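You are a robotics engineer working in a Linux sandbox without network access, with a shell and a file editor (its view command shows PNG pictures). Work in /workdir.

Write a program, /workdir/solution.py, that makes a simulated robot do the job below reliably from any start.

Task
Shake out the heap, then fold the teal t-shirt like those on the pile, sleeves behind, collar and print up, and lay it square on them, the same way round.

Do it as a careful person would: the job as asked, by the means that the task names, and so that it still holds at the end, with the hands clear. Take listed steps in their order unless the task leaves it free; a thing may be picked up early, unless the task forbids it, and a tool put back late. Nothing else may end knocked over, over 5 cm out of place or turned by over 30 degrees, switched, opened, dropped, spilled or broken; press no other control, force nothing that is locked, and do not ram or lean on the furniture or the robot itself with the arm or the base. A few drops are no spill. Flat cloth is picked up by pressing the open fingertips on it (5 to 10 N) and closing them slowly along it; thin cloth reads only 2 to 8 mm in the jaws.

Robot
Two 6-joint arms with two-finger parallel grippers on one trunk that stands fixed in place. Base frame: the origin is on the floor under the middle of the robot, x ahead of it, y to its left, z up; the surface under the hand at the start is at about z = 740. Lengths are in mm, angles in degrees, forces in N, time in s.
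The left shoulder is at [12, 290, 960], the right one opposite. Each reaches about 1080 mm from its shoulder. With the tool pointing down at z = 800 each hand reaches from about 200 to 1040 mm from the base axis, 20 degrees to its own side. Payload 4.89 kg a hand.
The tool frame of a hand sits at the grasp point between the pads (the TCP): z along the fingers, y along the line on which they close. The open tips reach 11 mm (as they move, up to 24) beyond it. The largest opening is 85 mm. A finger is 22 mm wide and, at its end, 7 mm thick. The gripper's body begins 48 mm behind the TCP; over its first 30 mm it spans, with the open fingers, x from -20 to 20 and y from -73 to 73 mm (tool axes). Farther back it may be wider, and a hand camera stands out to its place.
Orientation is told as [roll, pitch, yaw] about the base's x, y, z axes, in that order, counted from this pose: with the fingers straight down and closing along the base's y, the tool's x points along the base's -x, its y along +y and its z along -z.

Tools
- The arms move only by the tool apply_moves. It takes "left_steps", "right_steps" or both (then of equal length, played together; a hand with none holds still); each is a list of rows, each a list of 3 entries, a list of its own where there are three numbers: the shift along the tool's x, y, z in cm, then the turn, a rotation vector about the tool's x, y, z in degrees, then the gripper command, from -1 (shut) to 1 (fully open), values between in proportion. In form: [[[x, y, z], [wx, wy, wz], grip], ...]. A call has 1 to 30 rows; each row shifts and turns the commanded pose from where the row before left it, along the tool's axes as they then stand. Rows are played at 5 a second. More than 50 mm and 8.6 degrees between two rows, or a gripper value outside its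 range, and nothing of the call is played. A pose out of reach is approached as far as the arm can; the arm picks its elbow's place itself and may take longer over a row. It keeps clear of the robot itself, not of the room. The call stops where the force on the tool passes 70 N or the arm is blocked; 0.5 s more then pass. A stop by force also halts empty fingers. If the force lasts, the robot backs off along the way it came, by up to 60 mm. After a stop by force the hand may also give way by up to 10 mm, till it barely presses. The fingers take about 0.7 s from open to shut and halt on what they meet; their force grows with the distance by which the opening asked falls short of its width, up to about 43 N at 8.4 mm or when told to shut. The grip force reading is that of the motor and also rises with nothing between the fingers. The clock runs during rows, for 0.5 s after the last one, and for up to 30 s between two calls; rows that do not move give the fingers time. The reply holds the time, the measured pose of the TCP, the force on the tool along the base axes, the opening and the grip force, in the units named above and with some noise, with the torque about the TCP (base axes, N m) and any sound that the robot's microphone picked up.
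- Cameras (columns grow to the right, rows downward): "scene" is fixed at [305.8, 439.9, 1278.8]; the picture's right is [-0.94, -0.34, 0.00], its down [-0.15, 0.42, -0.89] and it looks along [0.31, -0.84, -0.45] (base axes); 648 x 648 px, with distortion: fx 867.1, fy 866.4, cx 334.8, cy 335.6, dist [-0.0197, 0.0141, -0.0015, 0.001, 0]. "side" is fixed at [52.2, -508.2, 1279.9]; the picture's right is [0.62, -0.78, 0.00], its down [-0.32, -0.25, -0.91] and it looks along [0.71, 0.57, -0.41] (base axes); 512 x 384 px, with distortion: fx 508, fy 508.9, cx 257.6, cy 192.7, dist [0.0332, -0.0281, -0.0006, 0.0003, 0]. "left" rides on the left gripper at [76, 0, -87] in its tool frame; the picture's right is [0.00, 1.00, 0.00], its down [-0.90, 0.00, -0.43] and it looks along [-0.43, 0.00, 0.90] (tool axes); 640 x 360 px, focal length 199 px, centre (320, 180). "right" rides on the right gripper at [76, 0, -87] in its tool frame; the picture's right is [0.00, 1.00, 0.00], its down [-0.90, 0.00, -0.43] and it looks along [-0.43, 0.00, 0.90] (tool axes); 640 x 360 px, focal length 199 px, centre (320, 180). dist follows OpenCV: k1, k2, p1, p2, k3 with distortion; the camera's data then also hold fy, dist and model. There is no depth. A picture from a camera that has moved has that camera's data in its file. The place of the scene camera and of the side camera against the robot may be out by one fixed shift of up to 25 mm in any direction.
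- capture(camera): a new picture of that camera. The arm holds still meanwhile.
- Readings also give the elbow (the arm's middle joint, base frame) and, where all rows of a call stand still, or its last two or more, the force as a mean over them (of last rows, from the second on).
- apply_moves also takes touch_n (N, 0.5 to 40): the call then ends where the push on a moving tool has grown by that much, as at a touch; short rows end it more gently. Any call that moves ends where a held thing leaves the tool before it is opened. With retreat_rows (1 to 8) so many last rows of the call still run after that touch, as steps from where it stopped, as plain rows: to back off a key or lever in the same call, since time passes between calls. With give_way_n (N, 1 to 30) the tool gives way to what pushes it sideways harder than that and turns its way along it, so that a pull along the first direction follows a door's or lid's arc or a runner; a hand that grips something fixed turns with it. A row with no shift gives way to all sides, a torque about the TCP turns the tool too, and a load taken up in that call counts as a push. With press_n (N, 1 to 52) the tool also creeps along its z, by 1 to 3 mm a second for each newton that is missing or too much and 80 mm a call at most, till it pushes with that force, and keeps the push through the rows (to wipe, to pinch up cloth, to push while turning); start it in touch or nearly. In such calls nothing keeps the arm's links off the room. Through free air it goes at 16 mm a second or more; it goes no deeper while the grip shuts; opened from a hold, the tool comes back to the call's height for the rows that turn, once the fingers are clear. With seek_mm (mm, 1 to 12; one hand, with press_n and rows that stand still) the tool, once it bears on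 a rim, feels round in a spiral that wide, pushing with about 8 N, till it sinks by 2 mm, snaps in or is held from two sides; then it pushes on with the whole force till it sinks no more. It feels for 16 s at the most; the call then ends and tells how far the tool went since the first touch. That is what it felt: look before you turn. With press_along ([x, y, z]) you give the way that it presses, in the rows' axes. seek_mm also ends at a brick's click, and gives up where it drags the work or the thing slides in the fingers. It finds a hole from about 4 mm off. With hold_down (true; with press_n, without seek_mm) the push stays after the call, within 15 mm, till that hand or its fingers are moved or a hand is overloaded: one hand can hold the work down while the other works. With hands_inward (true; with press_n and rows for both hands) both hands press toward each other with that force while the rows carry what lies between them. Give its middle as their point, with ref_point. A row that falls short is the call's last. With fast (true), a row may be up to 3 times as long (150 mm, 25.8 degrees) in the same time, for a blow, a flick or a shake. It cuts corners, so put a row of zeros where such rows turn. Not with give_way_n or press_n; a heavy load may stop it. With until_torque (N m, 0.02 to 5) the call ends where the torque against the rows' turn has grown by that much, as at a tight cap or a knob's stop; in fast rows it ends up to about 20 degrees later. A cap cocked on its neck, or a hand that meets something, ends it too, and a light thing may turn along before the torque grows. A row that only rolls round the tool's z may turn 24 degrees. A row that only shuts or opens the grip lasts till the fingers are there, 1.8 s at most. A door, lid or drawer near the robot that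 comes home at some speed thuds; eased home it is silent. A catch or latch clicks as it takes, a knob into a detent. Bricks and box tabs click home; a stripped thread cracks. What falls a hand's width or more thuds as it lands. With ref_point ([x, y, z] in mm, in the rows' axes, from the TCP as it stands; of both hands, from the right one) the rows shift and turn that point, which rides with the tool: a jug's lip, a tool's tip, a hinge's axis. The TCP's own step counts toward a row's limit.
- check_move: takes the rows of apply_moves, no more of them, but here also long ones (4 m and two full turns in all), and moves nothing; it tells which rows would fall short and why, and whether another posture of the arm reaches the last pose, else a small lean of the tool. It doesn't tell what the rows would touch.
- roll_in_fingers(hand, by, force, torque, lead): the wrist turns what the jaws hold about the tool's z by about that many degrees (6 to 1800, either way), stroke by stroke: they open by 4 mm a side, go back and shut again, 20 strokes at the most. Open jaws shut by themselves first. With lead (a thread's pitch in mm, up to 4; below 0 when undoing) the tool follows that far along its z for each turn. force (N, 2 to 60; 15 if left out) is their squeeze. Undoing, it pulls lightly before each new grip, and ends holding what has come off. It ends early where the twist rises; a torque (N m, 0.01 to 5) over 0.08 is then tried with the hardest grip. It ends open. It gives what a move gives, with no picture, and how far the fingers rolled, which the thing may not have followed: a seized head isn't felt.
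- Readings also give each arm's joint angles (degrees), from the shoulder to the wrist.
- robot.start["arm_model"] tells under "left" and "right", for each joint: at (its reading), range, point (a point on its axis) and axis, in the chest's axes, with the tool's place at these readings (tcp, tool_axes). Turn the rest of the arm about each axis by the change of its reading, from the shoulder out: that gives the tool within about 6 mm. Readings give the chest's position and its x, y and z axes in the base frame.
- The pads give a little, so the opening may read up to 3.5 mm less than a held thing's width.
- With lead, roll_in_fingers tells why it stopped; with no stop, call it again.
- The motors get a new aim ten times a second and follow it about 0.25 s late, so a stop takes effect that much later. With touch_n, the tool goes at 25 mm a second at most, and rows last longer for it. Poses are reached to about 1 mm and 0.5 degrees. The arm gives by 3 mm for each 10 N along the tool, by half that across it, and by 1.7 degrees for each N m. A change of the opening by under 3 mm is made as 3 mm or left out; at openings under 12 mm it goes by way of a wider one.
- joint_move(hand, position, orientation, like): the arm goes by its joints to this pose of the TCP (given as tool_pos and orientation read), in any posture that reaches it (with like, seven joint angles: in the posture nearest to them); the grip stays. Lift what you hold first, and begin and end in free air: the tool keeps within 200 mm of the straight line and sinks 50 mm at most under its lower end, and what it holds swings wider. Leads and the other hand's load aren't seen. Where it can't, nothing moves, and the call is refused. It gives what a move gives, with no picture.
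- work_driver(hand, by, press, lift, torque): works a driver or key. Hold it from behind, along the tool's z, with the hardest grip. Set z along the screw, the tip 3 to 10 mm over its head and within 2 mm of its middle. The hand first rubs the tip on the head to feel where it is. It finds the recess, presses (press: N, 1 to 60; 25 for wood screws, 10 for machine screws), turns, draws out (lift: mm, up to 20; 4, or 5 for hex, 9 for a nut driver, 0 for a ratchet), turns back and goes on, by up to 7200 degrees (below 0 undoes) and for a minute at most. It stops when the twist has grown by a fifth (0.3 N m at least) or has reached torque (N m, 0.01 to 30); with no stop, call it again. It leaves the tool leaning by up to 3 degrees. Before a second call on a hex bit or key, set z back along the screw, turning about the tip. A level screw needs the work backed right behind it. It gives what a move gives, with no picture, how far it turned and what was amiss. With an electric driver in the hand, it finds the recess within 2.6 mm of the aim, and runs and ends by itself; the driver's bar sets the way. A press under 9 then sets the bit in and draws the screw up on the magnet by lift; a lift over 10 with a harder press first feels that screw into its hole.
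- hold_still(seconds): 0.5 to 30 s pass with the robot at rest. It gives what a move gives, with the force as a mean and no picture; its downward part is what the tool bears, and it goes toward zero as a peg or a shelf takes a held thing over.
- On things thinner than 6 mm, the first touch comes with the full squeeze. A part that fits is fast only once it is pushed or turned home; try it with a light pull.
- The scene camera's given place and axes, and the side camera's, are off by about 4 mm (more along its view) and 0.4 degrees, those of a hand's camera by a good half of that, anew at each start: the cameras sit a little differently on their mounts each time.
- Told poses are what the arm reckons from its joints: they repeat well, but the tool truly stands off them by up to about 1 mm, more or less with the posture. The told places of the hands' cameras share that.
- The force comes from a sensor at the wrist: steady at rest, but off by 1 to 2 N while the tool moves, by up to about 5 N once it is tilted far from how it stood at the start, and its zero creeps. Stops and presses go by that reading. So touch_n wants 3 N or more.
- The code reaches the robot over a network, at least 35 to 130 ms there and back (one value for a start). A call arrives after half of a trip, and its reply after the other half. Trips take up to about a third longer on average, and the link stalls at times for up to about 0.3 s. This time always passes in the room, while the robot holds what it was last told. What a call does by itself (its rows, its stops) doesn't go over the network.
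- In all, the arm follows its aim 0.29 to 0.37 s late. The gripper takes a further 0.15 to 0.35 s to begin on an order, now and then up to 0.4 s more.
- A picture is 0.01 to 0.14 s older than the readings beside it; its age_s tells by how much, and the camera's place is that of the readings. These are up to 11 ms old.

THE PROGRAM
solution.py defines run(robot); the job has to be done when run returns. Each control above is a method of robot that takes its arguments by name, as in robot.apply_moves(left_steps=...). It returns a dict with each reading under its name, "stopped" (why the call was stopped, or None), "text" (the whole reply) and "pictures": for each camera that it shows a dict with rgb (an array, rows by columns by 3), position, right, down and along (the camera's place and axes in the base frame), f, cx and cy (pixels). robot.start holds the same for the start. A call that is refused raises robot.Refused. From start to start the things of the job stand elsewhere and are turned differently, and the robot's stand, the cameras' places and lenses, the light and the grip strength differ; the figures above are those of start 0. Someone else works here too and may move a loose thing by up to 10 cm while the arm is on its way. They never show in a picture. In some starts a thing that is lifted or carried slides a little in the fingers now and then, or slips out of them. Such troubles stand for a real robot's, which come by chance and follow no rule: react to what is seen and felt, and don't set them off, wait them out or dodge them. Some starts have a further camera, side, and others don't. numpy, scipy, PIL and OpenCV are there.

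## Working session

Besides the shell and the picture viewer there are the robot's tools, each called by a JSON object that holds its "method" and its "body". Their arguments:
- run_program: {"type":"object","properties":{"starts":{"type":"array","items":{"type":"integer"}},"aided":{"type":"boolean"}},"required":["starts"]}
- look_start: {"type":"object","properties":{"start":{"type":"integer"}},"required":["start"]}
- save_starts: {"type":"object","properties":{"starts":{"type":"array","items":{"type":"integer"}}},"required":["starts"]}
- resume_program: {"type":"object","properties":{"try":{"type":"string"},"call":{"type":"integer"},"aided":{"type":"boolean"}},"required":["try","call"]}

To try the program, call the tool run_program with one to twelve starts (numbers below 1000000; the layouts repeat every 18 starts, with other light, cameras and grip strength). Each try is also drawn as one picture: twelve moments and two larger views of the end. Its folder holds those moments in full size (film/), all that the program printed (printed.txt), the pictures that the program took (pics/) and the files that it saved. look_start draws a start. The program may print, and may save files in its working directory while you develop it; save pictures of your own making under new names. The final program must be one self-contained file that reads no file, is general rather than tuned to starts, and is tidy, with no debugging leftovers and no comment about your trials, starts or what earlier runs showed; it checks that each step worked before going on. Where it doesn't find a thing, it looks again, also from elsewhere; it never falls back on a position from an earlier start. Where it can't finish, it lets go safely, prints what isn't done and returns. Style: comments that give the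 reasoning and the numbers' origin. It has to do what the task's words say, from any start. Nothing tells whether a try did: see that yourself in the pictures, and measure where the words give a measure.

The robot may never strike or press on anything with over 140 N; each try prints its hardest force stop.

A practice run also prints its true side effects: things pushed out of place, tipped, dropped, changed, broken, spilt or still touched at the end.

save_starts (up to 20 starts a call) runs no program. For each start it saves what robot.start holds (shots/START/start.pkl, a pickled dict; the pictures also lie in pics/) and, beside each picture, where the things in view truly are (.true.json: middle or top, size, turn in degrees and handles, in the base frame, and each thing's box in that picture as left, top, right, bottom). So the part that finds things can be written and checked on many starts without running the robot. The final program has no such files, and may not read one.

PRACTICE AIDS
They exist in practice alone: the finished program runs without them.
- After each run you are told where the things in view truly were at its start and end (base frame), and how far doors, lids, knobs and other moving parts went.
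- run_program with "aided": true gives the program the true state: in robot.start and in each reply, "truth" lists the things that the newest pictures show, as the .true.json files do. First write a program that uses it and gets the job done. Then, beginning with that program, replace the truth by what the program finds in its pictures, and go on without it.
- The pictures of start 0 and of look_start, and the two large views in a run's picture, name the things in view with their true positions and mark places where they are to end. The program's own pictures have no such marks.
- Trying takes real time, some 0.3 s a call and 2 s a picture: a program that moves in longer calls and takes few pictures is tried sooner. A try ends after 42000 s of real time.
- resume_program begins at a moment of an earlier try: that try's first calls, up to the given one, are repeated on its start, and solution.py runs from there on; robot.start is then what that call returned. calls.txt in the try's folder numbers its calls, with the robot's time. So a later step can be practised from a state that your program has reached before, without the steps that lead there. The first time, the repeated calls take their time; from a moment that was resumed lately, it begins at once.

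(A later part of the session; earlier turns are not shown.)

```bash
        """The share of the pattern's outline that the cloth's edge follows."""
        return float(self.weight.mean())

    def shares(self, name):
        """The same for one part of the outline, on each side of the pattern; the poorer side comes first."""
        part = self.pattern.names == name
        return sorted(self.weight[part & (self.pattern.sides == side)].mean() for side in (1, -1))


class Outline:
    """The edges of a piece of cloth, measured in a frame."""

    def __init__(self, mask, frame):
        self.uv = frame.uv(border(mask))
        self.frame = frame #DEV

    def extreme(self, axis, sign, at):
        """The median over five neighbouring cuts, so that a small notch or tip doesn't count."""
        cuts = [self.uv[abs(self.uv[:, 1 - axis] - (at + shift)) < 2.5, axis] for shift in (-8, -4, 0, 4, 8)]
        found = [(sign * cut).max() for cut in cuts if len(cut)]
        if not found:
            raise Trouble('a part of the shirt is not where it belongs')
        return sign * float(np.median(found))

    def side(self, sign, v):
        return self.extreme(0, sign, v)

    def end(self, sign, u):
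        return self.extreme(1, sign, u)

    def side_line(self, sign, v0, v1):
        """One side as a straight line, u over v."""
        rows = np.arange(v0, v1, 16.0)
        return np.polynomial.Polynomial.fit(rows, [self.side(sign, v) for v in rows], 1).convert()


def loose_end(mask):
    """The spot and the heading of the part that stands out most from a heap: the one with the least cloth round it."""
    rim, cloth = border(mask), GRID[mask]
    crowd = sum(cv2.filter2D(mask.astype(np.float32), -1, disc(r) / disc(r).sum()) for r in (50, 80))
    lobe = cloth[np.linalg.norm(cloth - rim[np.argmin(sample(crowd, rim))], axis=1) < 75]
    outward = heading(lobe.mean(0) - cloth.mean(0))
    reach = lobe @ unit(outward)
    return lobe[reach > reach.max() - 35].mean(0), outward


def find_pile(view):
    """The pile is the cloth round a gear that fits the folded outline; the gear also tells which way round it lies."""
    fits = [Fit(view.cloth & (np.linalg.norm(GRID - gear, axis=-1) < 230), FOLDED, anchor=(GEAR, gear))
            for gear in view.gears()]
    return max((fit for fit in fits if fit.share() > 0.5), key=Fit.share, default=None)


def near_edge(view, pile):
    """The x of the table's near edge, found in the 500 mm to the left of the pile.

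    Should the colours mislead, the pile bounds it: that lies wholly on the table, and near this edge.
    """
    top = cv2.morphologyEx((view.grey | grow(view.cloth, 20)).astype(np.uint8), cv2.MORPH_OPEN, disc(10)) > 0
    column, row = to_cell(pile.origin).astype(int)
    edge = np.median([GRID_X[row + np.argmin(top[row:, c]), c] for c in range(column - 250, column, 4)])
    return float(np.clip(edge, pile.origin[0] - 260, pile.origin[0] - 150))

E
cat > dev/arms.py <<'E'

# ---------------------------------------------------------------------------------------------------------------
# Moving: poses of the fingertips become rows for apply_moves.

HANDS = ('left', 'right')
SIDE = {'left': 1.0, 'right': -1.0}
DOWN = np.diag([-1.0, 1.0, -1.0])     # the tool's axes at orientation [0, 0, 0]
TIP = 24.0                            # the shut fingertips reach so far beyond the TCP
SHUT, OPEN = 0.0, 85.0
KEEP = np.nan
UPRIGHT = (0.0, 0.0)


class Trouble(Exception):
    """A step has not worked; the job can be begun again."""


class Lost(Exception):
    """A thing can't be found from anywhere; the job can't go on."""


def pose(xy=(KEEP, KEEP), z=KEEP, yaw=KEEP, tilt=(KEEP, KEEP), opening=KEEP):
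    """A pose of the shut fingertips; what is left out stays as it is.

    The fingers close along the heading yaw + 90. tilt points the way that they point, and is as long as their lean.
    """
    return np.array([*xy, z, yaw, *tilt, opening], float)


def tool_axes(yaw, tilt):
    lean, turn = (cv2.Rodrigues(np.radians(np.array(vector, float)))[0]
                  for vector in ([tilt[1], -tilt[0], 0], [0, 0, yaw]))
    return lean @ turn @ DOWN


def tip_shortfall(opening):
    """How much shorter open fingers are than shut ones: they swing on 57 mm links (13 mm when fully open)."""
    return max(0.0, 56.0 - np.sqrt(57.15 ** 2 - (opening / 2 - 4.9) ** 2))


class Arms:
    # From the arm model: the wrist lies 242 mm behind the TCP and hangs on a 100 mm link, 134 mm beside the plane
    # of upper arm and forearm. These two span 817 mm; some bend is left in the elbow.
    WRIST, LINK, OFFSET, SPAN = 242.0, 100.0, 134.0, 803.0

    def __init__(self, robot):
        self.robot, self.state = robot, dict(robot.start)
        self.base = {h: np.add(robot.start['chest position'], robot.start['arm_model'][h]['point'][0]) for h in HANDS}
        self.aim = {h: self.measured(h) for h in HANDS}

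    def axes(self, hand):
        return Rotation.from_euler('xyz', self.state[hand + '_orientation'], degrees=True).as_matrix() @ DOWN

    def tip(self, hand):
        return np.array(self.state[hand + '_tool_pos']) + TIP * self.axes(hand)[:, 2]

    def measured(self, hand):
        """The pose that the hand is in. Under 15 mm its fingers are taken to be shut on something."""
        axes, tip, opening = self.axes(hand), self.tip(hand), self.state[hand + '_opening']
        tilt = np.degrees(np.arccos(np.clip(-axes[2, 2], -1, 1))) * unit(heading(axes[:, 2]))
        yaw = heading((tool_axes(0, tilt) @ DOWN).T @ axes[:, 1]) - 90
        return pose(tip[:2], tip[2], wrap(yaw), tilt, opening if opening > 15 else SHUT)

    def holds(self, hand):
        """Empty fingers read 0, and the thinnest pinch of cloth 2 mm."""
        return self.aim[hand][6] == SHUT and self.state[hand + '_opening'] > 1.2

    def wrist(self, hand, tip, axes):
        return tip - (TIP + self.WRIST) * axes[:, 2] - self.base[hand]

    def stretch(self, hand, tip, axes):
        """How far upper arm and forearm have to span for this pose."""
        wrist = self.wrist(hand, tip, axes)
        plane = heading(wrist) + SIDE[hand] * np.degrees(np.arcsin(min(1.0, self.OFFSET / np.hypot(*wrist[:2]))))
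        link = np.cross(axes[:, 2], [*unit(plane + 90), 0])
        end = wrist - self.LINK * link / np.linalg.norm(link)
        return np.hypot(end[:2] @ unit(plane), end[2])

    def reaching(self, hand, p):
        """TCP, tool axes and opening for a pose. Cloth doesn't mind a lean, so the hand leans as its reach needs:
        outward where the arm would be too short, inward where the wrist would come within 250 mm of the arm's base.
        """
        outward = unit(heading(p[:3] - self.base[hand]) + 5 * SIDE[hand])
        least = np.inf
        for lean in range(80):
            leaning = tool_axes(p[3], p[4:6] + lean * outward)
            stretch = self.stretch(hand, p[:3], leaning)
            if stretch > least - 0.3:
                break
            axes, least = leaning, stretch
            if stretch < self.SPAN:
                break
        for lean in range(1, 45):
            if np.hypot(*self.wrist(hand, p[:3], axes)[:2]) > 250:
                break
            axes = tool_axes(p[3], p[4:6] - lean * outward)
        return p[:3] - TIP * axes[:, 2], axes, p[6]

    @staticmethod
    def rows(path):
        return [[(axes.T @ (there - here) / 10).tolist(),
                 Rotation.from_matrix(axes.T @ new_axes).as_rotvec(degrees=True).tolist(),
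                 float(np.clip(2 * opening / OPEN - 1, -1, 1))]
                for (here, axes, _), (there, new_axes, opening) in zip(path, path[1:])]

    def move(self, *legs, step=45.0, **options):
        """Goes through the legs in straight lines, by at most step mm a row.

        A leg maps hands to poses. It may have a 'step' of its own, and 'rows', the least that it lasts.
        """
        hands = [h for h in HANDS if any(h in leg for leg in legs)]
        now = {h: np.r_[self.tip(h), self.aim[h][3:]] for h in hands}
        path = {h: [(np.array(self.state[h + '_tool_pos']), self.axes(h), now[h][6])] for h in hands}
        for leg in legs:
            goal = {h: np.where(np.isnan(leg.get(h, pose())), now[h], leg.get(h, pose())) for h in hands}
            length = max(np.linalg.norm((goal[h] - now[h])[:3]) for h in hands)
            least = max(leg.get('rows', 1), int(np.ceil(length / leg.get('step', step))))
            for n in range(least, least + 40):      # a row may turn by 25.8 degrees, or by 8.6 in a press
                part = {h: [self.reaching(h, p) for p in np.linspace(now[h], goal[h], n + 1)] for h in hands}
                if max(np.linalg.norm(row[1]) for h in hands for row in self.rows(part[h])) <= (7.5 if options else 20):
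                    break
            for h in hands:
                path[h] += part[h][1:]
            now = goal
        self.aim.update(now)
        rows = {h: self.rows(path[h]) for h in hands}
        for i in range(0, len(rows[hands[0]]), 30):
            self.play({h + '_steps': rows[h][i:i + 30] for h in hands}, options)

    def play(self, steps, options):
        shift, turn = np.max([np.linalg.norm(row[:2], axis=1) for rows in steps.values() for row in rows], axis=0)
        fast = {'fast': True} if shift > 4.99 or turn > 8.55 else {}
        try:
            self.state.update(self.robot.apply_moves(**steps, **fast, **options))
            LOG(self, options) #DEV
            fault = self.state['stopped']
        except self.robot.Refused as refusal:
            fault = refusal
        if fault:
            self.aim = {h: self.measured(h) for h in HANDS}
            raise Trouble(f'a move was not carried out ({fault})')

    def picture(self, hand):
        reply = self.robot.capture(camera=hand) #DEV
        LOGP(self, hand, reply); return reply['pictures'][hand] #DEV
        return self.robot.capture(camera=hand)['pictures'][hand]

    def stance(self, hand, xy, closing):
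        """Yaw and tilt for a pinch that closes as nearly along the given heading as the reach allows.

        The hand leans only about its closing line, so that both tips bear. Of the two yaws that close alike it
        takes the one that keeps its camera on its own side, away from the other hand.
        """
        choices = []
        for swing in (0, 15, -15, 30, -30, 45, -45, 60, -60, 75, -75, 90):
            yaw = wrap(closing + swing - 90 + 45 * SIDE[hand], 180) - 45 * SIDE[hand]
            away = unit(yaw) * np.sign(unit(yaw) @ (xy - self.base[hand][:2]))
            for lean in range(0, 36, 3):
                short = max(0, self.stretch(hand, np.r_[xy, TABLE_Z], tool_axes(yaw, lean * away)) - self.SPAN + 3)
                choices.append((abs(swing) + 1.5 * lean + 20 * short, yaw, lean * away))
        return min(choices, key=lambda choice: choice[0])[1:]

    def pinch(self, spots, opening, top=TABLE_Z + 4, over=66.0):
        """Presses the open tips on the cloth with 7 N and shuts them along it.

        spots maps hands to (xy, closing heading). top is the height of the cloth, and over the room kept above it
        on the way there.
        """
        stances = {h: self.stance(h, *spot) for h, spot in spots.items()}
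        # A leaning finger meets the cloth with a corner, some 9 mm beside its middle.
        low = {h: top - tip_shortfall(opening) + 9 * np.sin(np.radians(np.hypot(*stances[h][1]))) for h in spots}
        self.move({h: pose(spots[h][0], top + over, *stances[h], opening) for h in spots},
                  {'step': 40, **{h: pose(z=low[h] + 10) for h in spots}}, {h: pose(z=low[h]) for h in spots}, step=100)
        if any(np.linalg.norm(self.tip(h)[:2] - spots[h][0]) > 15 for h in spots):
            raise Trouble('a hand does not reach its spot')
        self.move({'rows': 2, **{h: pose() for h in spots}}, {h: pose(opening=SHUT) for h in spots}, press_n=7.0)

E
cat > dev/job.py <<'E'

# ---------------------------------------------------------------------------------------------------------------
# The job. Places on the shirt are (u, v) of the flat pattern.

# The strip that the side folds leave is as wide as a folded shirt at the sleeves. It tapers toward the hem, so
# that the lower leaf of the packet hides under the upper one.
WIDTH = {'sleeve': 212.0, 'hem': 186.0}
ROW = {'sleeve': 135.0, 'hem': 460.0}


def hover(xy, z):
    """The pose from which a hand camera has xy in the middle of what its fingers leave free."""
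    return pose(np.asarray(xy) - [25, 0], z, 0, (-5, 0), OPEN)


class Job:
    def __init__(self, robot):
        self.arms = Arms(robot)
        self.pile = None          # its frame
        self.near = None          # the x of the table's near edge
        self.middle = None        # the y of the work place
        self.printed = False      # whether the print showed at the last look

    # ----- looking

    def search(self, find, what):
        """Looks over the whole table with both hands, from one place after another, till find gives something."""
        a = self.arms
        for shift in ((0, 0), (-100, -120), (130, 100), (0, 250)):
            a.move({h: pose(np.add(shift, (560, 220 * SIDE[h])), 1200, 0, (tilt, 0), OPEN)
                    for h, tilt in zip(HANDS, (5, -15))}, step=100)
            pictures = [a.picture(h) for h in HANDS]
            found = find(pictures)
            if found is not None:
                return found, pictures
        raise Lost(what + ' is nowhere to be seen')

    def search_pile(self):
        return self.search(lambda pictures: find_pile(View(pictures, PILE_Z)), 'the pile')

    def search_shirt(self):
        mask, _ = self.search(lambda pictures: self.shirt_in(View(pictures)), 'the shirt')
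        return GRID[mask].mean(0)

    def shirt_in(self, view):
        """The largest piece of cloth beside the pile; the margin covers the pile's sides and its lower shirt."""
        found = pieces(view.cloth & ~grow(filled(self.pile.xy(FOLDED.corners)), 35), 4000)
        return found[0] if found else None

    def look_at_pile(self, xy, z=1080):
        self.arms.move({'right': hover(xy, z), 'left': pose((480, max(300, xy[1] + 600)), 1120, 0, UPRIGHT, OPEN)},
                       step=100)
        return self.arms.picture('right')

    def locate_pile(self, xy):
        """Measures the pile from right above it, where its height matters least, and sets the work place."""
        for z in (1080, 1130, 1180):
            pile = find_pile(View([self.look_at_pile(xy, z)], PILE_Z))
            if pile is not None and pile.share() > 0.65 and np.linalg.norm(pile.origin - xy) < 60:
                break
            say('pile again') #DEV
            xy = (pile or self.search_pile()[0]).origin
        else:
            raise Lost('the pile is not clearly seen')
        # The lower shirt, which lies a little askew, turns the outline by 1.5 degrees against the upper one.
        self.pile = Frame(pile.origin, pile.angle + 1.5)
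        # The spread shirt reaches 273 mm to each side. It lies as near the robot's middle as the pile allows.
        self.middle = max(pile.xy(FOLDED.corners)[:, 1].max() + 300, 0)
        say('pile', np.round(pile.origin), round(pile.angle, 1), round(pile.share(), 2), 'truth', PILE.get('centre'), PILE.get('yaw'), 'middle', round(self.middle)) #DEV

    def survey(self):
        """Finds the pile and the table's edge, and returns where the shirt lies."""
        pile, pictures = self.search_pile()
        view = View(pictures)
        self.near = near_edge(view, pile)
        say('near', self.near) #DEV
        self.locate_pile(pile.origin)
        mask = self.shirt_in(view)
        return self.search_shirt() if mask is None else GRID[mask].mean(0)

    def see_shirt(self, xy, z=1150, hands=HANDS, level=TABLE_Z + 5):
        """The shirt's mask, from above xy. Unless all of it shows, both hands look again from higher up."""
        a = self.arms
        for height, eyes in ((z, hands), (1170, HANDS), (1230, HANDS)):
            xy = np.clip(xy, (380, self.pile.origin[1] + 60), (780, 380))      # in reach, and clear of the wall
            a.move({h: hover(xy + [0, 140 * SIDE[h] * (len(eyes) - 1)], height) for h in eyes}, step=110)
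            view = View([a.picture(h) for h in eyes], level)
            mask = self.shirt_in(view)
            if mask is not None and view.seen[grow(mask, 6)].all():
                break
            say('look again') #DEV
            xy = self.search_shirt() if mask is None else GRID[mask].mean(0)
        if mask is None:
            raise Trouble('the shirt is out of reach')
        self.printed = area(mask & view.yellow) > 1500
        show(view, 'look', TRUTH.get('own_corners', []) + [TRUTH['neck']] if TRUTH else []) #DEV
        return mask

    # ----- handling

    def aside(self, hand):
        """A pose in which an idle hand is out of the other's way, wherever that works on the shirt."""
        return pose((390, self.middle + 450 * SIDE[hand]), 1150, 0, UPRIGHT, OPEN)

    def make_room(self):
        """Leaves the whole table to the right hand."""
        self.arms.move({'left': pose((400, 540), 1120, 0, UPRIGHT, OPEN)}, step=100)

    def let_go(self, hands=HANDS, opening=30):
        """Opens only so far that the fingers don't push the cloth apart, and lifts them off it."""
        a = self.arms
        a.move({h: pose(opening=opening) for h in hands}, {h: pose(z=a.tip(h)[2] + 60) for h in hands}, step=35)

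    def check_hold(self, hands=HANDS):
        if not all(self.arms.holds(h) for h in hands):
            raise Trouble('the cloth has left the fingers')

    def grasp(self, spots, inward, opening, **options):
        """Pinches, and once more farther inward if a hand stays empty. Returns how much farther that was."""
        a = self.arms
        for deeper in (0, 8):
            a.pinch({h: (xy + deeper * inward[h], closing) for h, (xy, closing) in spots.items()}, opening + deeper,
                    **options)
            if all(a.holds(h) for h in spots):
                return deeper
            say('EMPTY') #DEV
            self.let_go(list(spots))
        raise Trouble('the fingers closed on nothing')

    def shake(self, hands, stroke):
        """Two quick strokes there and back, and a pause in which the cloth swings out."""
        a = self.arms
        strokes = [{h: pose(a.tip(h)[:2] + out * np.array(stroke[:2]), a.tip(h)[2] + out * stroke[2]) for h in hands}
                   for out in (1, 0, 1, 0)]
        a.move(*strokes, {'rows': 2}, step=140)
        self.check_hold(hands)

    def pair(self):
        """A function that gives legs for both hands, which keep the cloth between them as taut and as untwisted as
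        it was taken. more pulls them apart; lean tips the left hand away from the right one.
        """
        a = self.arms
        line = a.tip('left')[:2] - a.tip('right')[:2]
        yaws = {h: a.aim[h][3] + 90 - heading(line) for h in HANDS}

        def at(xy, z, angle=0.0, more=0.0, lean=0.0):
            half = (np.linalg.norm(line) + more) / 2 * unit(angle + 90)
            tilts = {'left': lean * unit(angle - 90), 'right': UPRIGHT}
            return {h: pose(np.asarray(xy) + SIDE[h] * half, z, yaws[h] + angle, tilts[h]) for h in HANDS}
        return at

    def put_down(self):
        """After a mishap: lays whatever the hands still hold on the work place, and takes them clear."""
        a = self.arms
        full = [h for h in HANDS if a.holds(h)]
        empty = [h for h in HANDS if h not in full]
        if empty:
            self.let_go(empty)
        if full:
            a.move({h: pose(z=max(a.tip(h)[2], 950)) for h in HANDS}, {h: self.aside(h) for h in empty}, step=80)
            centre = np.mean([a.tip(h)[:2] for h in full], axis=0)
            a.move(*[{h: pose(a.tip(h)[:2] - centre + (self.near + x, self.middle), z, tilt=UPRIGHT) for h in full}
                     for x, z in ((400, 1150), (150, TABLE_Z + 35))], step=60)
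            self.let_go(full)
        a.move({h: pose(z=max(a.tip(h)[2], 950)) for h in HANDS}, step=80)

    # ----- shaking out: each of these steps returns where the shirt then lies, and its likely heading

    def open_out(self, spot, outward):
        """Hangs the shirt by one end, and then by that and the end that hung lowest.

        From a sleeve that gives the other sleeve, so the body hangs open between the hands and its hem comes to lie
        free. The lowest end is found and taken by drawing the hanging shirt out into a strip on the table.
        """
        a, near, y = self.arms, self.near, self.middle
        self.make_room()
        self.grasp({'right': (spot, outward + 90)}, {'right': -unit(outward)}, 55, top=TABLE_Z + 6, over=144)
        # The shirt hangs some 530 mm long. The strip runs aslant, so that each hand has one end in easy reach.
        start, way = np.array([max(near + 20, 350), min(y + 120, 200)]), unit(-25)
        a.move({'right': pose(z=950)}, {'right': pose(start + [60, -20], TABLE_Z + 550, 60, UPRIGHT)}, step=80)
        self.shake(['right'], (0, 0, -100))
        a.move({'right': pose(start, TABLE_Z + 540)}, {'rows': 2}, {'right': pose(start + 530 * way, TABLE_Z + 30)},
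               step=60)
        self.check_hold(['right'])

        a.move({'left': hover(start + 130 * way, 1130)}, step=110)
        view = View([a.picture('left')]); mask = self.shirt_in(view) #DEV
        mask = self.shirt_in(View([a.picture('left')])) #FINAL
        if mask is None:
            raise Trouble('the shirt is not where it was laid')
        held, cloth = a.tip('right')[:2], GRID[mask]
        away = np.linalg.norm(cloth - held, axis=1)
        end = cloth[away > away.max() - 30].mean(0)
        say('strip length', away.max()); show(view, 'strip', [end]) #DEV
        if away.max() < 280:      # no longer than a heap
            raise Trouble('the shirt has not come apart')
        self.grasp({'left': (end, heading(end - held) + 90)}, {'left': unit(heading(held - end))}, 55, top=TABLE_Z + 6)

        # Held by two ends it hangs some 350 mm long. The hands lay it down by coming in as fast as they sink.
        at = self.pair()
        a.move({h: pose(z=a.tip(h)[2] + 100) for h in HANDS}, at((near + 380, y), TABLE_Z + 370, more=5), step=80)
        self.shake(HANDS, (100, 0, 0))
        a.move(at((near + 430, y), TABLE_Z + 345, more=5), {'rows': 2}, at((near + 130, y), TABLE_Z + 45, more=5),
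               at((near + 70, y), TABLE_Z + 15, more=5), step=60)
        self.check_hold()
        self.let_go()
        return (near + 230, y), 0

    def open_heap(self, xy):
        """A heap is high, so it is looked at from right above, by the hand that then takes it."""
        self.make_room()
        return self.open_out(*loose_end(self.see_shirt(xy, 1030, ['right'], TABLE_Z + 4)))

    def hang_by(self, fit, point):
        """Hangs the shirt by a point of the pattern and its mirror image, shakes it and lays it away from the robot."""
        a, y = self.arms, self.middle
        corners = sorted((fit.xy((s * point[0], point[1])) for s in (1, -1)), key=lambda xy: -xy[1])
        # Closing across the shirt makes a pleat that runs down it, which doesn't turn the edge over.
        self.grasp({h: (xy, fit.angle + 90) for h, xy in zip(HANDS, corners)},
                   {h: unit(heading(fit.xy((0, 240)) - xy)) for h, xy in zip(HANDS, corners)}, 45)
        # The shirt is 481 mm long, and its low end swings after the hands. So they start short of the table's edge,
        # and end 20 mm beyond where it would just lie flat: that pull draws the wrinkles out.
        at = self.pair()
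        start, end = max(self.near - 50, 340), max(self.near + 485, 850)
        here = (a.tip('left')[0] + a.tip('right')[0]) / 2
        a.move({h: pose(z=TABLE_Z + 60) for h in HANDS}, at(((here + start) / 2 + 60, y), TABLE_Z + 260),
               at((start + 30, y), TABLE_Z + 550), step=80)
        self.shake(HANDS, (100, 0, 0))
        a.move(at((start, y), TABLE_Z + 495), {'rows': 4}, step=60)
        a.move(at((end - 40, y), TABLE_Z + 35), at((end, y), TABLE_Z + 9), step=60)
        self.check_hold()
        # The opening fingers move outward on the cloth, which spreads the pleats that they held.
        a.move({h: pose(z=TABLE_Z + 3) for h in HANDS}, {'rows': 2})
        spreading = [{h: pose(a.aim[h][:2] + [0, out * SIDE[h]], opening=opening) for h in HANDS}
                     for out, opening in ((0, 20), (10, 40), (20, 40))]
        a.move(*spreading, {'rows': 2}, {h: pose(z=TABLE_Z + 65) for h in HANDS}, step=35)
        return (end - 225, y), 0 if point[1] > 240 else 180

    def spread(self, xy):
        """Looks and hangs the shirt by turns till it lies flat, print down, collar near. Returns its frame and mask."""
        xy, expected = self.open_heap(xy)
        for _ in range(V.get('rounds', 8)): #DEV
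        for _ in range(8): #FINAL
            mask = self.see_shirt(xy)
            xy, fit = GRID[mask].mean(0), Fit(mask, TEE)
            top = fit.shares('collar')[0] + fit.shares('collar')[1] > 1.0 and fit.shares('shoulder')[0] > 0.45
            say('free', np.round(fit.origin), round(fit.angle), f'{fit.share():.2f} spill {fit.spill:.2f}', parts(fit), 'printed', self.printed) #DEV
            if not top:           # without a collar a hem looks like a side, so the way it was laid has to tell
                fit = Fit(mask, TEE, about=expected)
                say('prior', np.round(fit.origin), round(fit.angle), f'{fit.share():.2f} spill {fit.spill:.2f}', parts(fit)) #DEV
            sides = fit.shares('side')
            hem = fit.shares('hem')[0] > 0.4 and sides[1] > 0.5 and (top or sides[0] > 0.3)
            if top and hem and self.printed == (abs(fit.angle) < 90):
                # Hanging it by the hem would end with the print up; taking it by a sleeve turns it round.
                s = 1 if self.printed else -1
                xy, expected = self.open_out(fit.xy((s * 200, 175)), fit.angle + s * 60)
            elif top and hem and not self.printed and abs(fit.angle) < 20 and fit.spill < 0.05:
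                return fit, mask
            elif hem:
                xy, expected = self.hang_by(fit, (158, 463))
            elif top:
                xy, expected = self.hang_by(fit, (135, 62))
            else:
                xy, expected = self.open_heap(xy)
        raise Trouble('the shirt does not come to lie flat')

    # ----- folding

    def turn_over(self, ends, way, leans, lands, rise, brush):
        """Carries the pinched edge along an arch to ends, where the tips land so high above the table, and lets go.

        The arch is flatter than a half circle by the factor rise, so the flap never pulls at what lies flat. The
        hands lean into the turn, and leave by brushing on along the way: both tip the pinched margin forward.
        """
        a = self.arms
        legs = []
        for angle in np.linspace(0, np.pi, 8)[1:]:
            part, leg = (1 - np.cos(angle)) / 2, {}
            for h, end in ends.items():
                xy, z, tilt = a.aim[h][:2], max(a.aim[h][2], TABLE_Z + 4), a.aim[h][4:6]
                arch = rise * np.linalg.norm(end - xy) / 2 * np.sin(angle)
                leg[h] = pose(xy + part * (end - xy), z + part * (TABLE_Z + lands[h] - z) + arch,
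                              tilt=tilt - angle / np.pi * (leans[h] + tilt @ way) * way)
            legs.append(leg)
        a.move(*legs, step=70)
        self.check_hold(ends)
        a.move({h: pose(opening=30) for h in ends}, {'rows': 2},
               {'step': 20, **{h: pose(end + brush * way, TABLE_Z + lands[h] + 4) for h, end in ends.items()}},
               {h: pose(end + (brush + 20) * way, TABLE_Z + 90) for h, end in ends.items()})

    def fold_side(self, shirt, mask, s, lines):
        """Folds in the side s (1 or -1); lines holds the u of the fold at the sleeve and at the hem.

        Whatever still stands out afterwards is folded again. Returns the new mask.
        """
        a, way = self.arms, -s * shirt.axes[0]
        hands = dict(zip(('hem', 'sleeve'), HANDS[::s]))      # the hand of that side takes the far end
        opening = 32.0            # a small pinch leaves a small margin that could be turned back
        for tries_left in (3, 2, 1, 0):
            outline = Outline(mask, shirt)
            rows = {'sleeve': ROW['sleeve'], 'hem': outline.end(1, outline.side(s, 400) - s * 50) - 22}
            edges = {part: outline.side(s, v) for part, v in rows.items()}
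            out = [part for part in rows if s * (edges[part] - lines[part]) > 28]       # less can't be pinched
            say('side', s, 'edges', {k: round(v) for k, v in edges.items()}, 'lines', {k: round(v) for k, v in lines.items()}, out, profile(outline)) #DEV
            if not out:
                return mask
            if not tries_left:
                break
            ends = {}
            for part in out:
                h = hands[part]
                spot = shirt.xy((edges[part] - s * (opening / 2 - 2), rows[part]))      # both tips just on the cloth
                if not ends:
                    a.move({k: pose(spot + 100 * way, 950) if k == h else self.aside(k) for k in HANDS}, step=110)
                else:
                    # The sleeve's hand has crossed over. It draws back and leans away to let the other arm pass.
                    first = hands['sleeve']
                    a.move({first: pose(shirt.xy((s * 180, rows['sleeve'])), TABLE_Z + 45)},
                           {first: pose(shirt.xy((s * 165, rows['sleeve'])), tilt=-35 * way)})
                    a.move({h: pose(spot, 950, 0, UPRIGHT)}, step=110)
                deeper = self.grasp({h: (spot, shirt.angle + 90)}, {h: way}, opening)
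                # The cloth leaves the pinch where the inner tip was set, and that point is mirrored in the fold.
                # The closing fingers have drawn the shirt toward them by about a third of their opening.
                inner = edges[part] - s * (opening - 2 + 1.5 * deeper)
                ends[h] = shirt.xy((2 * (lines[part] + s * 0.3 * opening) - inner, rows[part]))
            self.turn_over(ends, way, leans={hands['hem']: 20, hands['sleeve']: 35},
                           lands={hands['hem']: 17, hands['sleeve']: 27}, rise=0.75, brush=40)
            mask = self.see_shirt(shirt.xy((0, 240)))
        raise Trouble('a side does not stay folded')

    def fold_sides(self, shirt, mask):
        """Folds the flat shirt into a strip and returns that strip's frame and mask."""
        outline = Outline(mask, shirt)
        centre = (outline.side_line(1, 250, 440) + outline.side_line(-1, 250, 440)) / 2
        say('frame', np.round(shirt.origin), round(shirt.angle, 1), 'centre', centre(135).round(), centre(460).round()) #DEV
        # At the sleeves the middle lies between the collar's (u = 0) and the body's.
        mask = self.fold_side(shirt, mask, 1, {'sleeve': centre(250) / 2 + WIDTH['sleeve'] / 2,
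                                               'hem': centre(ROW['hem']) + WIDTH['hem'] / 2})
        # The second fold is measured from the first as that came out, so their errors don't add up in the width.
        first = Outline(mask, shirt).side_line(1, 70, 450)
        mask = self.fold_side(shirt, mask, -1, {part: first(v) - WIDTH[part] for part, v in ROW.items()})
        outline = Outline(mask, shirt)
        left, right = outline.side_line(1, 70, 450), outline.side_line(-1, 70, 450)
        if not (190 < (left - right)(ROW['sleeve']) < 232 and 150 < (left - right)(ROW['hem']) < 225):
            raise Trouble('the strip is not as wide as the pile')
        centre = (left + right) / 2
        return Frame(shirt.xy((centre(0), 0)), shirt.angle + heading((1, centre.deriv()(0)))), mask

    def fold_half(self, strip, mask):
        """Brings the hem to the collar. The pinches lie near the strip's edges, where they also take the flaps."""
        outline, opening = Outline(mask, strip), V['halfopen']
        hem = {h: outline.end(1, 70 * SIDE[h]) for h in HANDS}
        collar = min(outline.end(-1, u) for u in (55, -55))
        # Two hands side by side need 144 mm between their tips.
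        u = max(72, np.mean([SIDE[h] * outline.side(SIDE[h], hem[h] - 28) for h in HANDS]) - 20)
        way = -strip.axes[1]
        deeper = self.grasp({h: (strip.xy((u * SIDE[h], hem[h] - opening / 2)), strip.angle) for h in HANDS},
                            {h: way for h in HANDS}, opening, top=TABLE_Z + 8)
        # What the fingers have gathered rolls out beyond them.
        v = collar + V['hem'] + 0.9 * opening + 1.5 * deeper
        self.turn_over({h: strip.xy((u * SIDE[h], v)) for h in HANDS}, way, leans=dict.fromkeys(HANDS, V['halflean']),
                       lands=dict.fromkeys(HANDS, 26), rise=0.7, brush=30)

    def find_fold(self, strip):
        """Checks the packet and returns the frame of its fold: in the middle of that edge, heading out of it."""
        mask = self.see_shirt(strip.xy((0, 200)), 1130, level=TABLE_Z + 15)
        outline = Outline(hull(mask), strip)          # the white lettering on the fold leaves notches in the mask
        say('packet', profile(outline)) #DEV
        width, length = np.ptp(outline.uv, axis=0)
        if not (185 < width < 245 and 205 < length < 290 and area(mask) > 0.75 * width * length):
            raise Trouble('the packet is not square')
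        ends = [outline.end(1, u) for u in (70, -70)]
        v = np.mean(ends)
        u = (outline.side(1, v - 40) + outline.side(-1, v - 40)) / 2
        return Frame(strip.xy((u, v)), strip.angle + heading((140, ends[1] - ends[0])))

    # ----- stacking

    def lift_by_fold(self, fold, floor):
        """Takes the packet by both ends of its fold, one tip beside it and one on it, and lifts it till it hangs."""
        # The fold heads away from the robot on the table, and toward it on the pile.
        s = 1 if abs(wrap(fold.angle)) < 90 else -1
        angle = wrap(fold.angle, 180)
        self.grasp({h: (fold.xy((75 * s * SIDE[h], -V['inset'])), angle) for h in HANDS},
                   dict.fromkeys(HANDS, -fold.axes[1]), V['carry'], top=floor + 13)
        at = self.pair()
        self.arms.move(at(fold.xy((0, -50)), floor + 110, angle), at(fold.xy((0, -130)), PILE_Z + 275, angle), step=60)
        self.check_hold()
        return at

    def lay_on_pile(self, at):
        """Lays the hanging packet down from the pile's far edge to its near one.

        It hangs some 230 mm long. Its loose ends touch down at the far edge (v = 113) and the hands come in as fast
        as they sink; they end where the fold, as it rolls out of the fingers, just reaches the near edge. The left
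        hand leans away, since its arm reaches across the right one.
        """
        a, pile = self.arms, self.pile
        a.move(at(pile.xy((0, 130)), PILE_Z + 255, pile.angle, lean=10), {'rows': 4}, step=55)
        self.check_hold()
        a.picture('right'); a.picture('scene') #DEV
        a.move(at(pile.xy((0, -62)), PILE_Z + 55, pile.angle, lean=22),
               at(pile.xy((0, -97)), PILE_Z + 26, pile.angle, lean=22), step=50)
        self.check_hold()
        a.picture('left'); a.picture('right') #DEV
        if V['brush']: #DEV
            a.move({h: pose(opening=36) for h in HANDS}, {'rows': 2}, at(pile.xy((0, -97 - V['brush'])), PILE_Z + 28, pile.angle, lean=22), step=12) #DEV
        self.let_go(opening=36)
        a.move({h: pose(a.tip(h)[:2] + [60, 150 * (h == 'left')], 950) for h in HANDS}, step=100)

    def inspect(self):
        """Returns where the fold of the top shirt lies, and whether that shirt lies square on the pile.

        Its print has to be where the one under it is, and no cloth may stand out by over 25 mm from a folded
        shirt's 215 by 235 mm.
        """
        pile = self.pile
        view = View([self.look_at_pile(pile.origin)], PILE_Z + 20)
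        cloth = [piece for piece in pieces(view.cloth, 4000) if piece[filled(pile.xy(FOLDED.corners))].any()]
        gears = [pile.uv(gear) - GEAR for gear in view.gears()]
        show(view, 'end', TRUTH['own_corners'] + [TRUTH['neck']] if TRUTH else [], [pile.xy(FOLDED.corners)]); self.arms.picture('scene') #DEV
        for dy in (-60, 70): self.arms.move({'right': hover(pile.origin + [10, dy], 1020)}, step=100); self.arms.picture('right') #DEV
        if not cloth or not gears:
            raise Trouble('the print does not show on the pile')
        off = min(gears, key=np.linalg.norm)
        beyond = abs(pile.uv(border(cloth[0]))).max(0) - (107, 118)
        say('end', profile(Outline(hull(cloth[0]), Frame(pile.xy((0, -120)), pile.angle))), 'gear off', off.round(), 'beyond', beyond.round()) #DEV
        return Frame(pile.xy(off + (0, -113)), pile.angle + 180), max(*abs(off), *beyond) < 25

    def stack(self, strip):
        self.locate_pile(self.pile.origin)            # it may have been moved meanwhile
        fold, floor = self.find_fold(strip), TABLE_Z
        for _ in range(V.get('lays', 3)): #DEV
        for _ in range(3): #FINAL
            self.lay_on_pile(self.lift_by_fold(fold, floor))
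            fold, square = self.inspect()
            if square:
                return True
            floor = PILE_Z
        return False

    def do(self):
        """One go at the whole job. Returns whether the shirt lies square on the pile."""
        strip, mask = self.fold_sides(*self.spread(self.survey()))
        self.fold_half(strip, mask)
        return self.stack(strip)


@guarded #DEV
def run(robot):
    choose(robot) #DEV
    job = Job(robot)
    for _ in range(V.get('goes', 3)): #DEV
    for _ in range(3): #FINAL
        try:
            if job.do():
                print('Done: the shirt lies folded on the pile.')
            else:
                print('Not done: the folded shirt is on the pile, but does not lie square on it.')
            return
        except Lost as lost:
            print(f'Not done: {lost}.')
            return
        except Trouble as trouble:
            print(f'Mishap: {trouble}.')
            say('TROUBLE', trouble) #DEV
            try:
                job.put_down()
            except Trouble as further:
                print(f'Mishap: {further}.')
    print('Not done: the shirt is not folded and stacked.')
E
cat > dev/var.py <<'E'
V = {}
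def choose(robot):
    n = layout(robot); order = [0, 1, 2, 3, 4, 5, 7, 8, 10, 11, 14, 17]; k = order.index(n) if n in order else n % 12
    V.update(rounds=4, goes=1, lays=1, brush=(0, 20)[k // 3 % 2], halfopen=(32, 40)[k // 6], halflean=(35, 52)[k % 2])
    V.update((dict(inset=8, carry=46, hem=2), dict(inset=14, carry=46, hem=9), dict(inset=18, carry=46, hem=15))[k % 3])
    say('layout', n, V)
E
python3 - <<'E'
import re
s=open('/workdir/dev/log.py').read()
s=s[:s.index('def parts(f)')]+'''def parts(f): return ' '.join(f'{n}:{f.shares(n)[0]:.1f}/{f.shares(n)[1]:.1f}' for n in dict.fromkeys(f.pattern.names))
def profile(o):
    def r(f, *a):
        try: return int(round(f(*a)))
        except Trouble: return None
    return f"L{[r(o.side, 1, v) for v in (50, 135, 200, 300, 380, 450)]} R{[r(o.side, -1, v) for v in (50, 135, 200, 300, 380, 450)]} ends{[[r(o.end, s, u) for u in (80, 55, 0, -55, -80)] for s in (-1, 1)]} top {TRUTH.get('top_z')} neck {np.round(o.frame.uv(TRUTH['neck'][:2])) if TRUTH else ''}"
'''
open('/workdir/dev/log.py','w').write(s)
E
cat > mk.sh <<'E'
cat dev/see.py dev/shape.py dev/arms.py dev/log.py dev/var.py dev/job.py $* | grep -v '#FINAL$' > solution.py
E
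cat > final.sh <<'E'
cat dev/see.py dev/shape.py dev/arms.py dev/job.py | grep -v '#DEV$' | sed 's/ #FINAL$//' > solution.py
E
sh mk.sh; sed -i 's/elif t == 8: shirt = F.xy(\[(104, -40), (104, 215), (-104, 215), (-104, -40)\])/elif t == 8: shirt = F.xy([(104, 10), (104, 245), (-104, 245), (-104, 10)])/; s/if hasattr(j, .pile.) else j.first/if j.pile else j.first/; s/j.pile.angle - 1)/j.pile.angle - 1.5)/; s/near, y = j.near, j.middle/near, y = j.near or 0, j.middle or 0/' dev/scene.py
for n in 0 1 2 3 4 5 7 8 10 11 14 17; do (python3 dev/fake3.py $n > /tmp/f$n.txt 2>&1; ) ; echo "== $n"; grep -E '!!!|EXC|Done|done|Mishap|Error|again' /tmp/f$n.txt | sort | uniq -c | head -8; done
```

```text
== 0
      1 Done: the shirt lies folded on the pile.
== 1
      1 Done: the shirt lies folded on the pile.
== 2
      1 Done: the shirt lies folded on the pile.
== 3
      1 Done: the shirt lies folded on the pile.
== 4
      1    !!! clearance (110, 'w3', 'w2') stretch 817 cam z 870
      1    !!! clearance (66, 'w2', 'w2') stretch 817 cam z 1009
      1 Done: the shirt lies folded on the pile.
== 5
      1 Done: the shirt lies folded on the pile.
== 7
      1 Done: the shirt lies folded on the pile.
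== 8
      1 Done: the shirt lies folded on the pile.
== 10
      1 Done: the shirt lies folded on the pile.
== 11
      1 Done: the shirt lies folded on the pile.
== 14
      1 Done: the shirt lies folded on the pile.
== 17
      1    !!! clearance (118, 'w3', 'body') stretch 393 cam z 782
      1    !!! clearance (118, 'w3', 'body') stretch 795 cam z 782
      1 Done: the shirt lies folded on the pile.
```

{"method": "run_program", "body": {"starts": [36,19,20,21,22,23,25,8,28,29,14,35], "aided": true}}

```text
start 36: the program ran to its end; ended at 161 s after 87 calls; force stops 0; side effects: none; picture: runs/015_start36/film.png
truly, at the start (base frame, mm): teal t-shirt middle [637.0, -92.0, 775.0], its own corners (two of the hem, then the upper outer ends) [[684.0, -137.0, 741.0], [620.0, -110.0, 741.0], [603.0, 9.0, 741.0], [662.0, -54.0, 741.0]], the middle of its top edge [651.0, -68.0, 816.0], 17% lying open; folded teal t-shirt middle [506.0, -430.0, 771.0], turned -80.0 degrees; folded teal t-shirt middle [517.0, -418.0, 750.0], turned -83.0 degrees
truly, at the end (base frame, mm): teal t-shirt middle [486.0, -435.0, 794.0], its own corners (two of the hem, then the upper outer ends) [[588.0, -372.0, 795.0], [605.0, -480.0, 794.0], [521.0, -485.0, 790.0], [482.0, -384.0, 791.0]], the middle of its top edge [613.0, -407.0, 784.0], 28% lying open; folded teal t-shirt middle [506.0, -430.0, 771.0], turned -80.0 degrees; folded teal t-shirt middle [517.0, -418.0, 750.0], turned -83.0 degrees
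Done: the shirt lies folded on the pile.

start 19: the program ran to its end; ended at 140 s after 69 calls; force stops 0; side effects: none; picture: runs/015_start19/film.png
truly, at the start (base frame, mm): teal t-shirt middle [505.0, 48.0, 775.0], its own corners (two of the hem, then the upper outer ends) [[516.0, -16.0, 741.0], [481.0, 44.0, 741.0], [536.0, 150.0, 741.0], [547.0, 64.0, 741.0]], the middle of its top edge [529.0, 60.0, 816.0], 17% lying open; folded teal t-shirt middle [428.0, -237.0, 771.0], turned -68.0 degrees; folded teal t-shirt middle [437.0, -227.0, 750.0], turned -71.0 degrees
truly, at the end (base frame, mm): teal t-shirt middle [523.0, 201.0, 753.0], its own corners (two of the hem, then the upper outer ends) [[396.0, 236.0, 752.0], [391.0, 161.0, 749.0], [517.0, 142.0, 752.0], [504.0, 273.0, 749.0]], the middle of its top edge [408.0, 203.0, 742.0], 27% lying open; folded teal t-shirt middle [428.0, -237.0, 771.0], turned -68.0 degrees; folded teal t-shirt middle [437.0, -227.0, 750.0], turned -71.0 degrees
Mishap: a move was not carried out (row 1 steps farther than a row can; nothing moved).
Not done: the shirt is not folded and stacked.

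start 20: the program ran to its end; ended at 156 s after 87 calls; force stops 0; side effects: none; picture: runs/015_start20/film.png
truly, at the start (base frame, mm): teal t-shirt middle [544.0, -22.0, 775.0], its own corners (two of the hem, then the upper outer ends) [[576.0, -79.0, 741.0], [523.0, -34.0, 741.0], [541.0, 84.0, 741.0], [579.0, 7.0, 741.0]], the middle of its top edge [564.0, -3.0, 816.0], 17% lying open; folded teal t-shirt middle [474.0, -446.0, 771.0], turned -76.0 degrees; folded teal t-shirt middle [484.0, -433.0, 750.0], turned -79.0 degrees
truly, at the end (base frame, mm): teal t-shirt middle [448.0, -454.0, 796.0], its own corners (two of the hem, then the upper outer ends) [[534.0, -368.0, 787.0], [560.0, -478.0, 790.0], [484.0, -501.0, 791.0], [451.0, -391.0, 796.0]], the middle of its top edge [578.0, -421.0, 783.0], 27% lying open; folded teal t-shirt middle [474.0, -446.0, 771.0], turned -76.0 degrees; folded teal t-shirt middle [484.0, -433.0, 750.0], turned -79.0 degrees
Done: the shirt lies folded on the pile.

start 21: the program ran to its end; ended at 179 s after 88 calls; force stops 0; side effects: none; picture: runs/015_start21/film.png
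truly, at the start (base frame, mm): teal t-shirt middle [527.0, -72.0, 775.0], its own corners (two of the hem, then the upper outer ends) [[565.0, -125.0, 741.0], [507.0, -86.0, 741.0], [512.0, 34.0, 741.0], [558.0, -39.0, 741.0]], the middle of its top edge [544.0, -51.0, 816.0], 17% lying open; folded teal t-shirt middle [457.0, -426.0, 771.0], turned -107.0 degrees; folded teal t-shirt middle [466.0, -426.0, 750.0], turned -110.0 degrees; yellow filament refill middle [953.0, -625.0, 815.0], turned -95.0 degrees
truly, at the end (base frame, mm): teal t-shirt middle [439.0, -424.0, 795.0], its own corners (two of the hem, then the upper outer ends) [[560.0, -406.0, 787.0], [524.0, -527.0, 787.0], [456.0, -502.0, 792.0], [505.0, -368.0, 795.0]], the middle of its top edge [563.0, -463.0, 783.0], 28% lying open; folded teal t-shirt middle [457.0, -426.0, 771.0], turned -107.0 degrees; folded teal t-shirt middle [466.0, -426.0, 750.0], turned -110.0 degrees
Done: the shirt lies folded on the pile.

start 22: the program ran to its end; ended at 161 s after 88 calls; force stops 0; side effects: none; picture: runs/015_start22/film.png
truly, at the start (base frame, mm): teal t-shirt middle [745.0, -224.0, 775.0], its own corners (two of the hem, then the upper outer ends) [[771.0, -284.0, 741.0], [723.0, -234.0, 741.0], [753.0, -118.0, 741.0], [783.0, -199.0, 741.0]], the middle of its top edge [766.0, -208.0, 816.0], 17% lying open; folded teal t-shirt middle [663.0, -522.0, 771.0], turned -80.0 degrees; folded teal t-shirt middle [675.0, -510.0, 750.0], turned -82.0 degrees
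truly, at the end (base frame, mm): teal t-shirt middle [650.0, -533.0, 792.0], its own corners (two of the hem, then the upper outer ends) [[723.0, -387.0, 759.0], [761.0, -589.0, 786.0], [701.0, -577.0, 790.0], [685.0, -509.0, 786.0]], the middle of its top edge [781.0, -517.0, 783.0], 32% lying open; folded teal t-shirt middle [663.0, -522.0, 771.0], turned -80.0 degrees; folded teal t-shirt middle [675.0, -510.0, 750.0], turned -82.0 degrees
Done: the shirt lies folded on the pile.

start 23: the program ran to its end; ended at 160 s after 88 calls; force stops 0; side effects: none; picture: runs/015_start23/film.png
truly, at the start (base frame, mm): teal t-shirt middle [670.0, 117.0, 775.0], its own corners (two of the hem, then the upper outer ends) [[703.0, 61.0, 741.0], [649.0, 104.0, 741.0], [665.0, 223.0, 741.0], [705.0, 147.0, 741.0]], the middle of its top edge [689.0, 136.0, 816.0], 17% lying open; folded teal t-shirt middle [617.0, -282.0, 771.0], turned -91.0 degrees; folded teal t-shirt middle [625.0, -280.0, 750.0], turned -94.0 degrees
truly, at the end (base frame, mm): teal t-shirt middle [575.0, -280.0, 798.0], its own corners (two of the hem, then the upper outer ends) [[667.0, -241.0, 786.0], [675.0, -321.0, 786.0], [605.0, -344.0, 796.0], [594.0, -263.0, 787.0]], the middle of its top edge [706.0, -268.0, 796.0], 25% lying open; folded teal t-shirt middle [617.0, -282.0, 771.0], turned -91.0 degrees; folded teal t-shirt middle [625.0, -280.0, 750.0], turned -94.0 degrees
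Not done: the folded shirt is on the pile, but does not lie square on it.

start 25: the program ran to its end; ended at 164 s after 87 calls; force stops 0; side effects: none; picture: runs/015_start25/film.png
truly, at the start (base frame, mm): teal t-shirt middle [509.0, 85.0, 775.0], its own corners (two of the hem, then the upper outer ends) [[530.0, 23.0, 741.0], [486.0, 77.0, 741.0], [524.0, 190.0, 741.0], [548.0, 107.0, 741.0]], the middle of its top edge [531.0, 100.0, 816.0], 17% lying open; folded teal t-shirt middle [525.0, -284.0, 771.0], turned -105.0 degrees; folded teal t-shirt middle [535.0, -285.0, 750.0], turned -108.0 degrees; spiral vase middle [1033.0, 470.0, 775.0], turned 90.0 degrees; spiral vase middle [1018.0, 565.0, 797.0], turned 90.0 degrees
truly, at the end (base frame, mm): teal t-shirt middle [510.0, -286.0, 794.0], its own corners (two of the hem, then the upper outer ends) [[630.0, -257.0, 799.0], [599.0, -381.0, 790.0], [535.0, -359.0, 792.0], [574.0, -227.0, 793.0]], the middle of its top edge [630.0, -324.0, 783.0], 28% lying open; folded teal t-shirt middle [525.0, -284.0, 771.0], turned -105.0 degrees; folded teal t-shirt middle [535.0, -285.0, 750.0], turned -108.0 degrees
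Done: the shirt lies folded on the pile.

start 8: the program ran to its end; ended at 167 s after 87 calls; force stops 0; side effects: none; picture: runs/015_start8/film.png
truly, at the start (base frame, mm): teal t-shirt middle [428.0, 117.0, 775.0], its own corners (two of the hem, then the upper outer ends) [[425.0, 52.0, 741.0], [403.0, 119.0, 741.0], [481.0, 210.0, 741.0], [473.0, 124.0, 741.0]], the middle of its top edge [454.0, 123.0, 816.0], 17% lying open; folded teal t-shirt middle [438.0, -255.0, 771.0], turned -112.0 degrees; folded teal t-shirt middle [448.0, -252.0, 750.0], turned -114.0 degrees
truly, at the end (base frame, mm): teal t-shirt middle [430.0, -256.0, 794.0], its own corners (two of the hem, then the upper outer ends) [[559.0, -218.0, 785.0], [495.0, -363.0, 786.0], [436.0, -340.0, 797.0], [495.0, -219.0, 795.0]], the middle of its top edge [554.0, -298.0, 778.0], 29% lying open; folded teal t-shirt middle [438.0, -255.0, 771.0], turned -112.0 degrees; folded teal t-shirt middle [448.0, -252.0, 750.0], turned -114.0 degrees
Done: the shirt lies folded on the pile.

start 28: the program ran to its end; ended at 162 s after 87 calls; force stops 0; side effects: none; picture: runs/015_start28/film.png
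truly, at the start (base frame, mm): teal t-shirt middle [585.0, 129.0, 775.0], its own corners (two of the hem, then the upper outer ends) [[629.0, 81.0, 741.0], [567.0, 112.0, 741.0], [556.0, 231.0, 741.0], [611.0, 165.0, 741.0]], the middle of its top edge [599.0, 152.0, 816.0], 17% lying open; folded teal t-shirt middle [499.0, -312.0, 771.0], turned -87.0 degrees; folded teal t-shirt middle [510.0, -305.0, 750.0], turned -89.0 degrees
truly, at the end (base frame, mm): teal t-shirt middle [481.0, -315.0, 796.0], its own corners (two of the hem, then the upper outer ends) [[578.0, -245.0, 786.0], [579.0, -356.0, 793.0], [508.0, -363.0, 794.0], [515.0, -243.0, 800.0]], the middle of its top edge [618.0, -317.0, 783.0], 29% lying open; folded teal t-shirt middle [499.0, -312.0, 771.0], turned -87.0 degrees; folded teal t-shirt middle [510.0, -305.0, 750.0], turned -89.0 degrees
Done: the shirt lies folded on the pile.

start 29: the program ran to its end; ended at 163 s after 88 calls; force stops 0; side effects: none; picture: runs/015_start29/film.png
truly, at the start (base frame, mm): teal t-shirt middle [569.0, -56.0, 775.0], its own corners (two of the hem, then the upper outer ends) [[600.0, -113.0, 741.0], [547.0, -67.0, 741.0], [566.0, 51.0, 741.0], [604.0, -27.0, 741.0]], the middle of its top edge [589.0, -37.0, 816.0], 17% lying open; folded teal t-shirt middle [478.0, -450.0, 771.0], turned -84.0 degrees; folded teal t-shirt middle [490.0, -441.0, 750.0], turned -87.0 degrees
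truly, at the end (base frame, mm): teal t-shirt middle [471.0, -453.0, 795.0], its own corners (two of the hem, then the upper outer ends) [[574.0, -391.0, 786.0], [590.0, -511.0, 789.0], [503.0, -507.0, 792.0], [496.0, -396.0, 790.0]], the middle of its top edge [594.0, -437.0, 783.0], 28% lying open; folded teal t-shirt middle [478.0, -450.0, 771.0], turned -84.0 degrees; folded teal t-shirt middle [490.0, -441.0, 750.0], turned -87.0 degrees
Done: the shirt lies folded on the pile.

start 14: the program ran to its end; ended at 134 s after 69 calls; force stops 0; side effects: none; picture: runs/015_start14/film.png
truly, at the start (base frame, mm): teal t-shirt middle [616.0, 13.0, 775.0], its own corners (two of the hem, then the upper outer ends) [[646.0, -45.0, 741.0], [594.0, 2.0, 741.0], [617.0, 119.0, 741.0], [652.0, 40.0, 741.0]], the middle of its top edge [636.0, 31.0, 816.0], 17% lying open; folded teal t-shirt middle [486.0, -269.0, 771.0], turned -77.0 degrees; folded teal t-shirt middle [496.0, -256.0, 750.0], turned -80.0 degrees
truly, at the end (base frame, mm): teal t-shirt middle [523.0, 154.0, 752.0], its own corners (two of the hem, then the upper outer ends) [[395.0, 225.0, 742.0], [385.0, 104.0, 742.0], [517.0, 91.0, 756.0], [517.0, 237.0, 750.0]], the middle of its top edge [411.0, 150.0, 742.0], 28% lying open; folded teal t-shirt middle [486.0, -269.0, 771.0], turned -77.0 degrees; folded teal t-shirt middle [496.0, -256.0, 750.0], turned -80.0 degrees
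Mishap: a move was not carried out (row 1 steps farther than a row can; nothing moved).
Not done: the shirt is not folded and stacked.

start 35: the program ran to its end; ended at 155 s after 88 calls; force stops 0; side effects: none; picture: runs/015_start35/film.png
truly, at the start (base frame, mm): teal t-shirt middle [731.0, 17.0, 775.0], its own corners (two of the hem, then the upper outer ends) [[744.0, -47.0, 741.0], [707.0, 13.0, 741.0], [761.0, 119.0, 741.0], [773.0, 34.0, 741.0]], the middle of its top edge [755.0, 29.0, 816.0], 17% lying open; folded teal t-shirt middle [666.0, -290.0, 771.0], turned -82.0 degrees; folded teal t-shirt middle [678.0, -279.0, 750.0], turned -85.0 degrees
truly, at the end (base frame, mm): teal t-shirt middle [641.0, -292.0, 796.0], its own corners (two of the hem, then the upper outer ends) [[729.0, -237.0, 787.0], [750.0, -323.0, 786.0], [684.0, -322.0, 791.0], [656.0, -250.0, 795.0]], the middle of its top edge [768.0, -247.0, 783.0], 28% lying open; folded teal t-shirt middle [666.0, -290.0, 771.0], turned -82.0 degrees; folded teal t-shirt middle [678.0, -279.0, 750.0], turned -85.0 degrees
Done: the shirt lies folded on the pile.
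```

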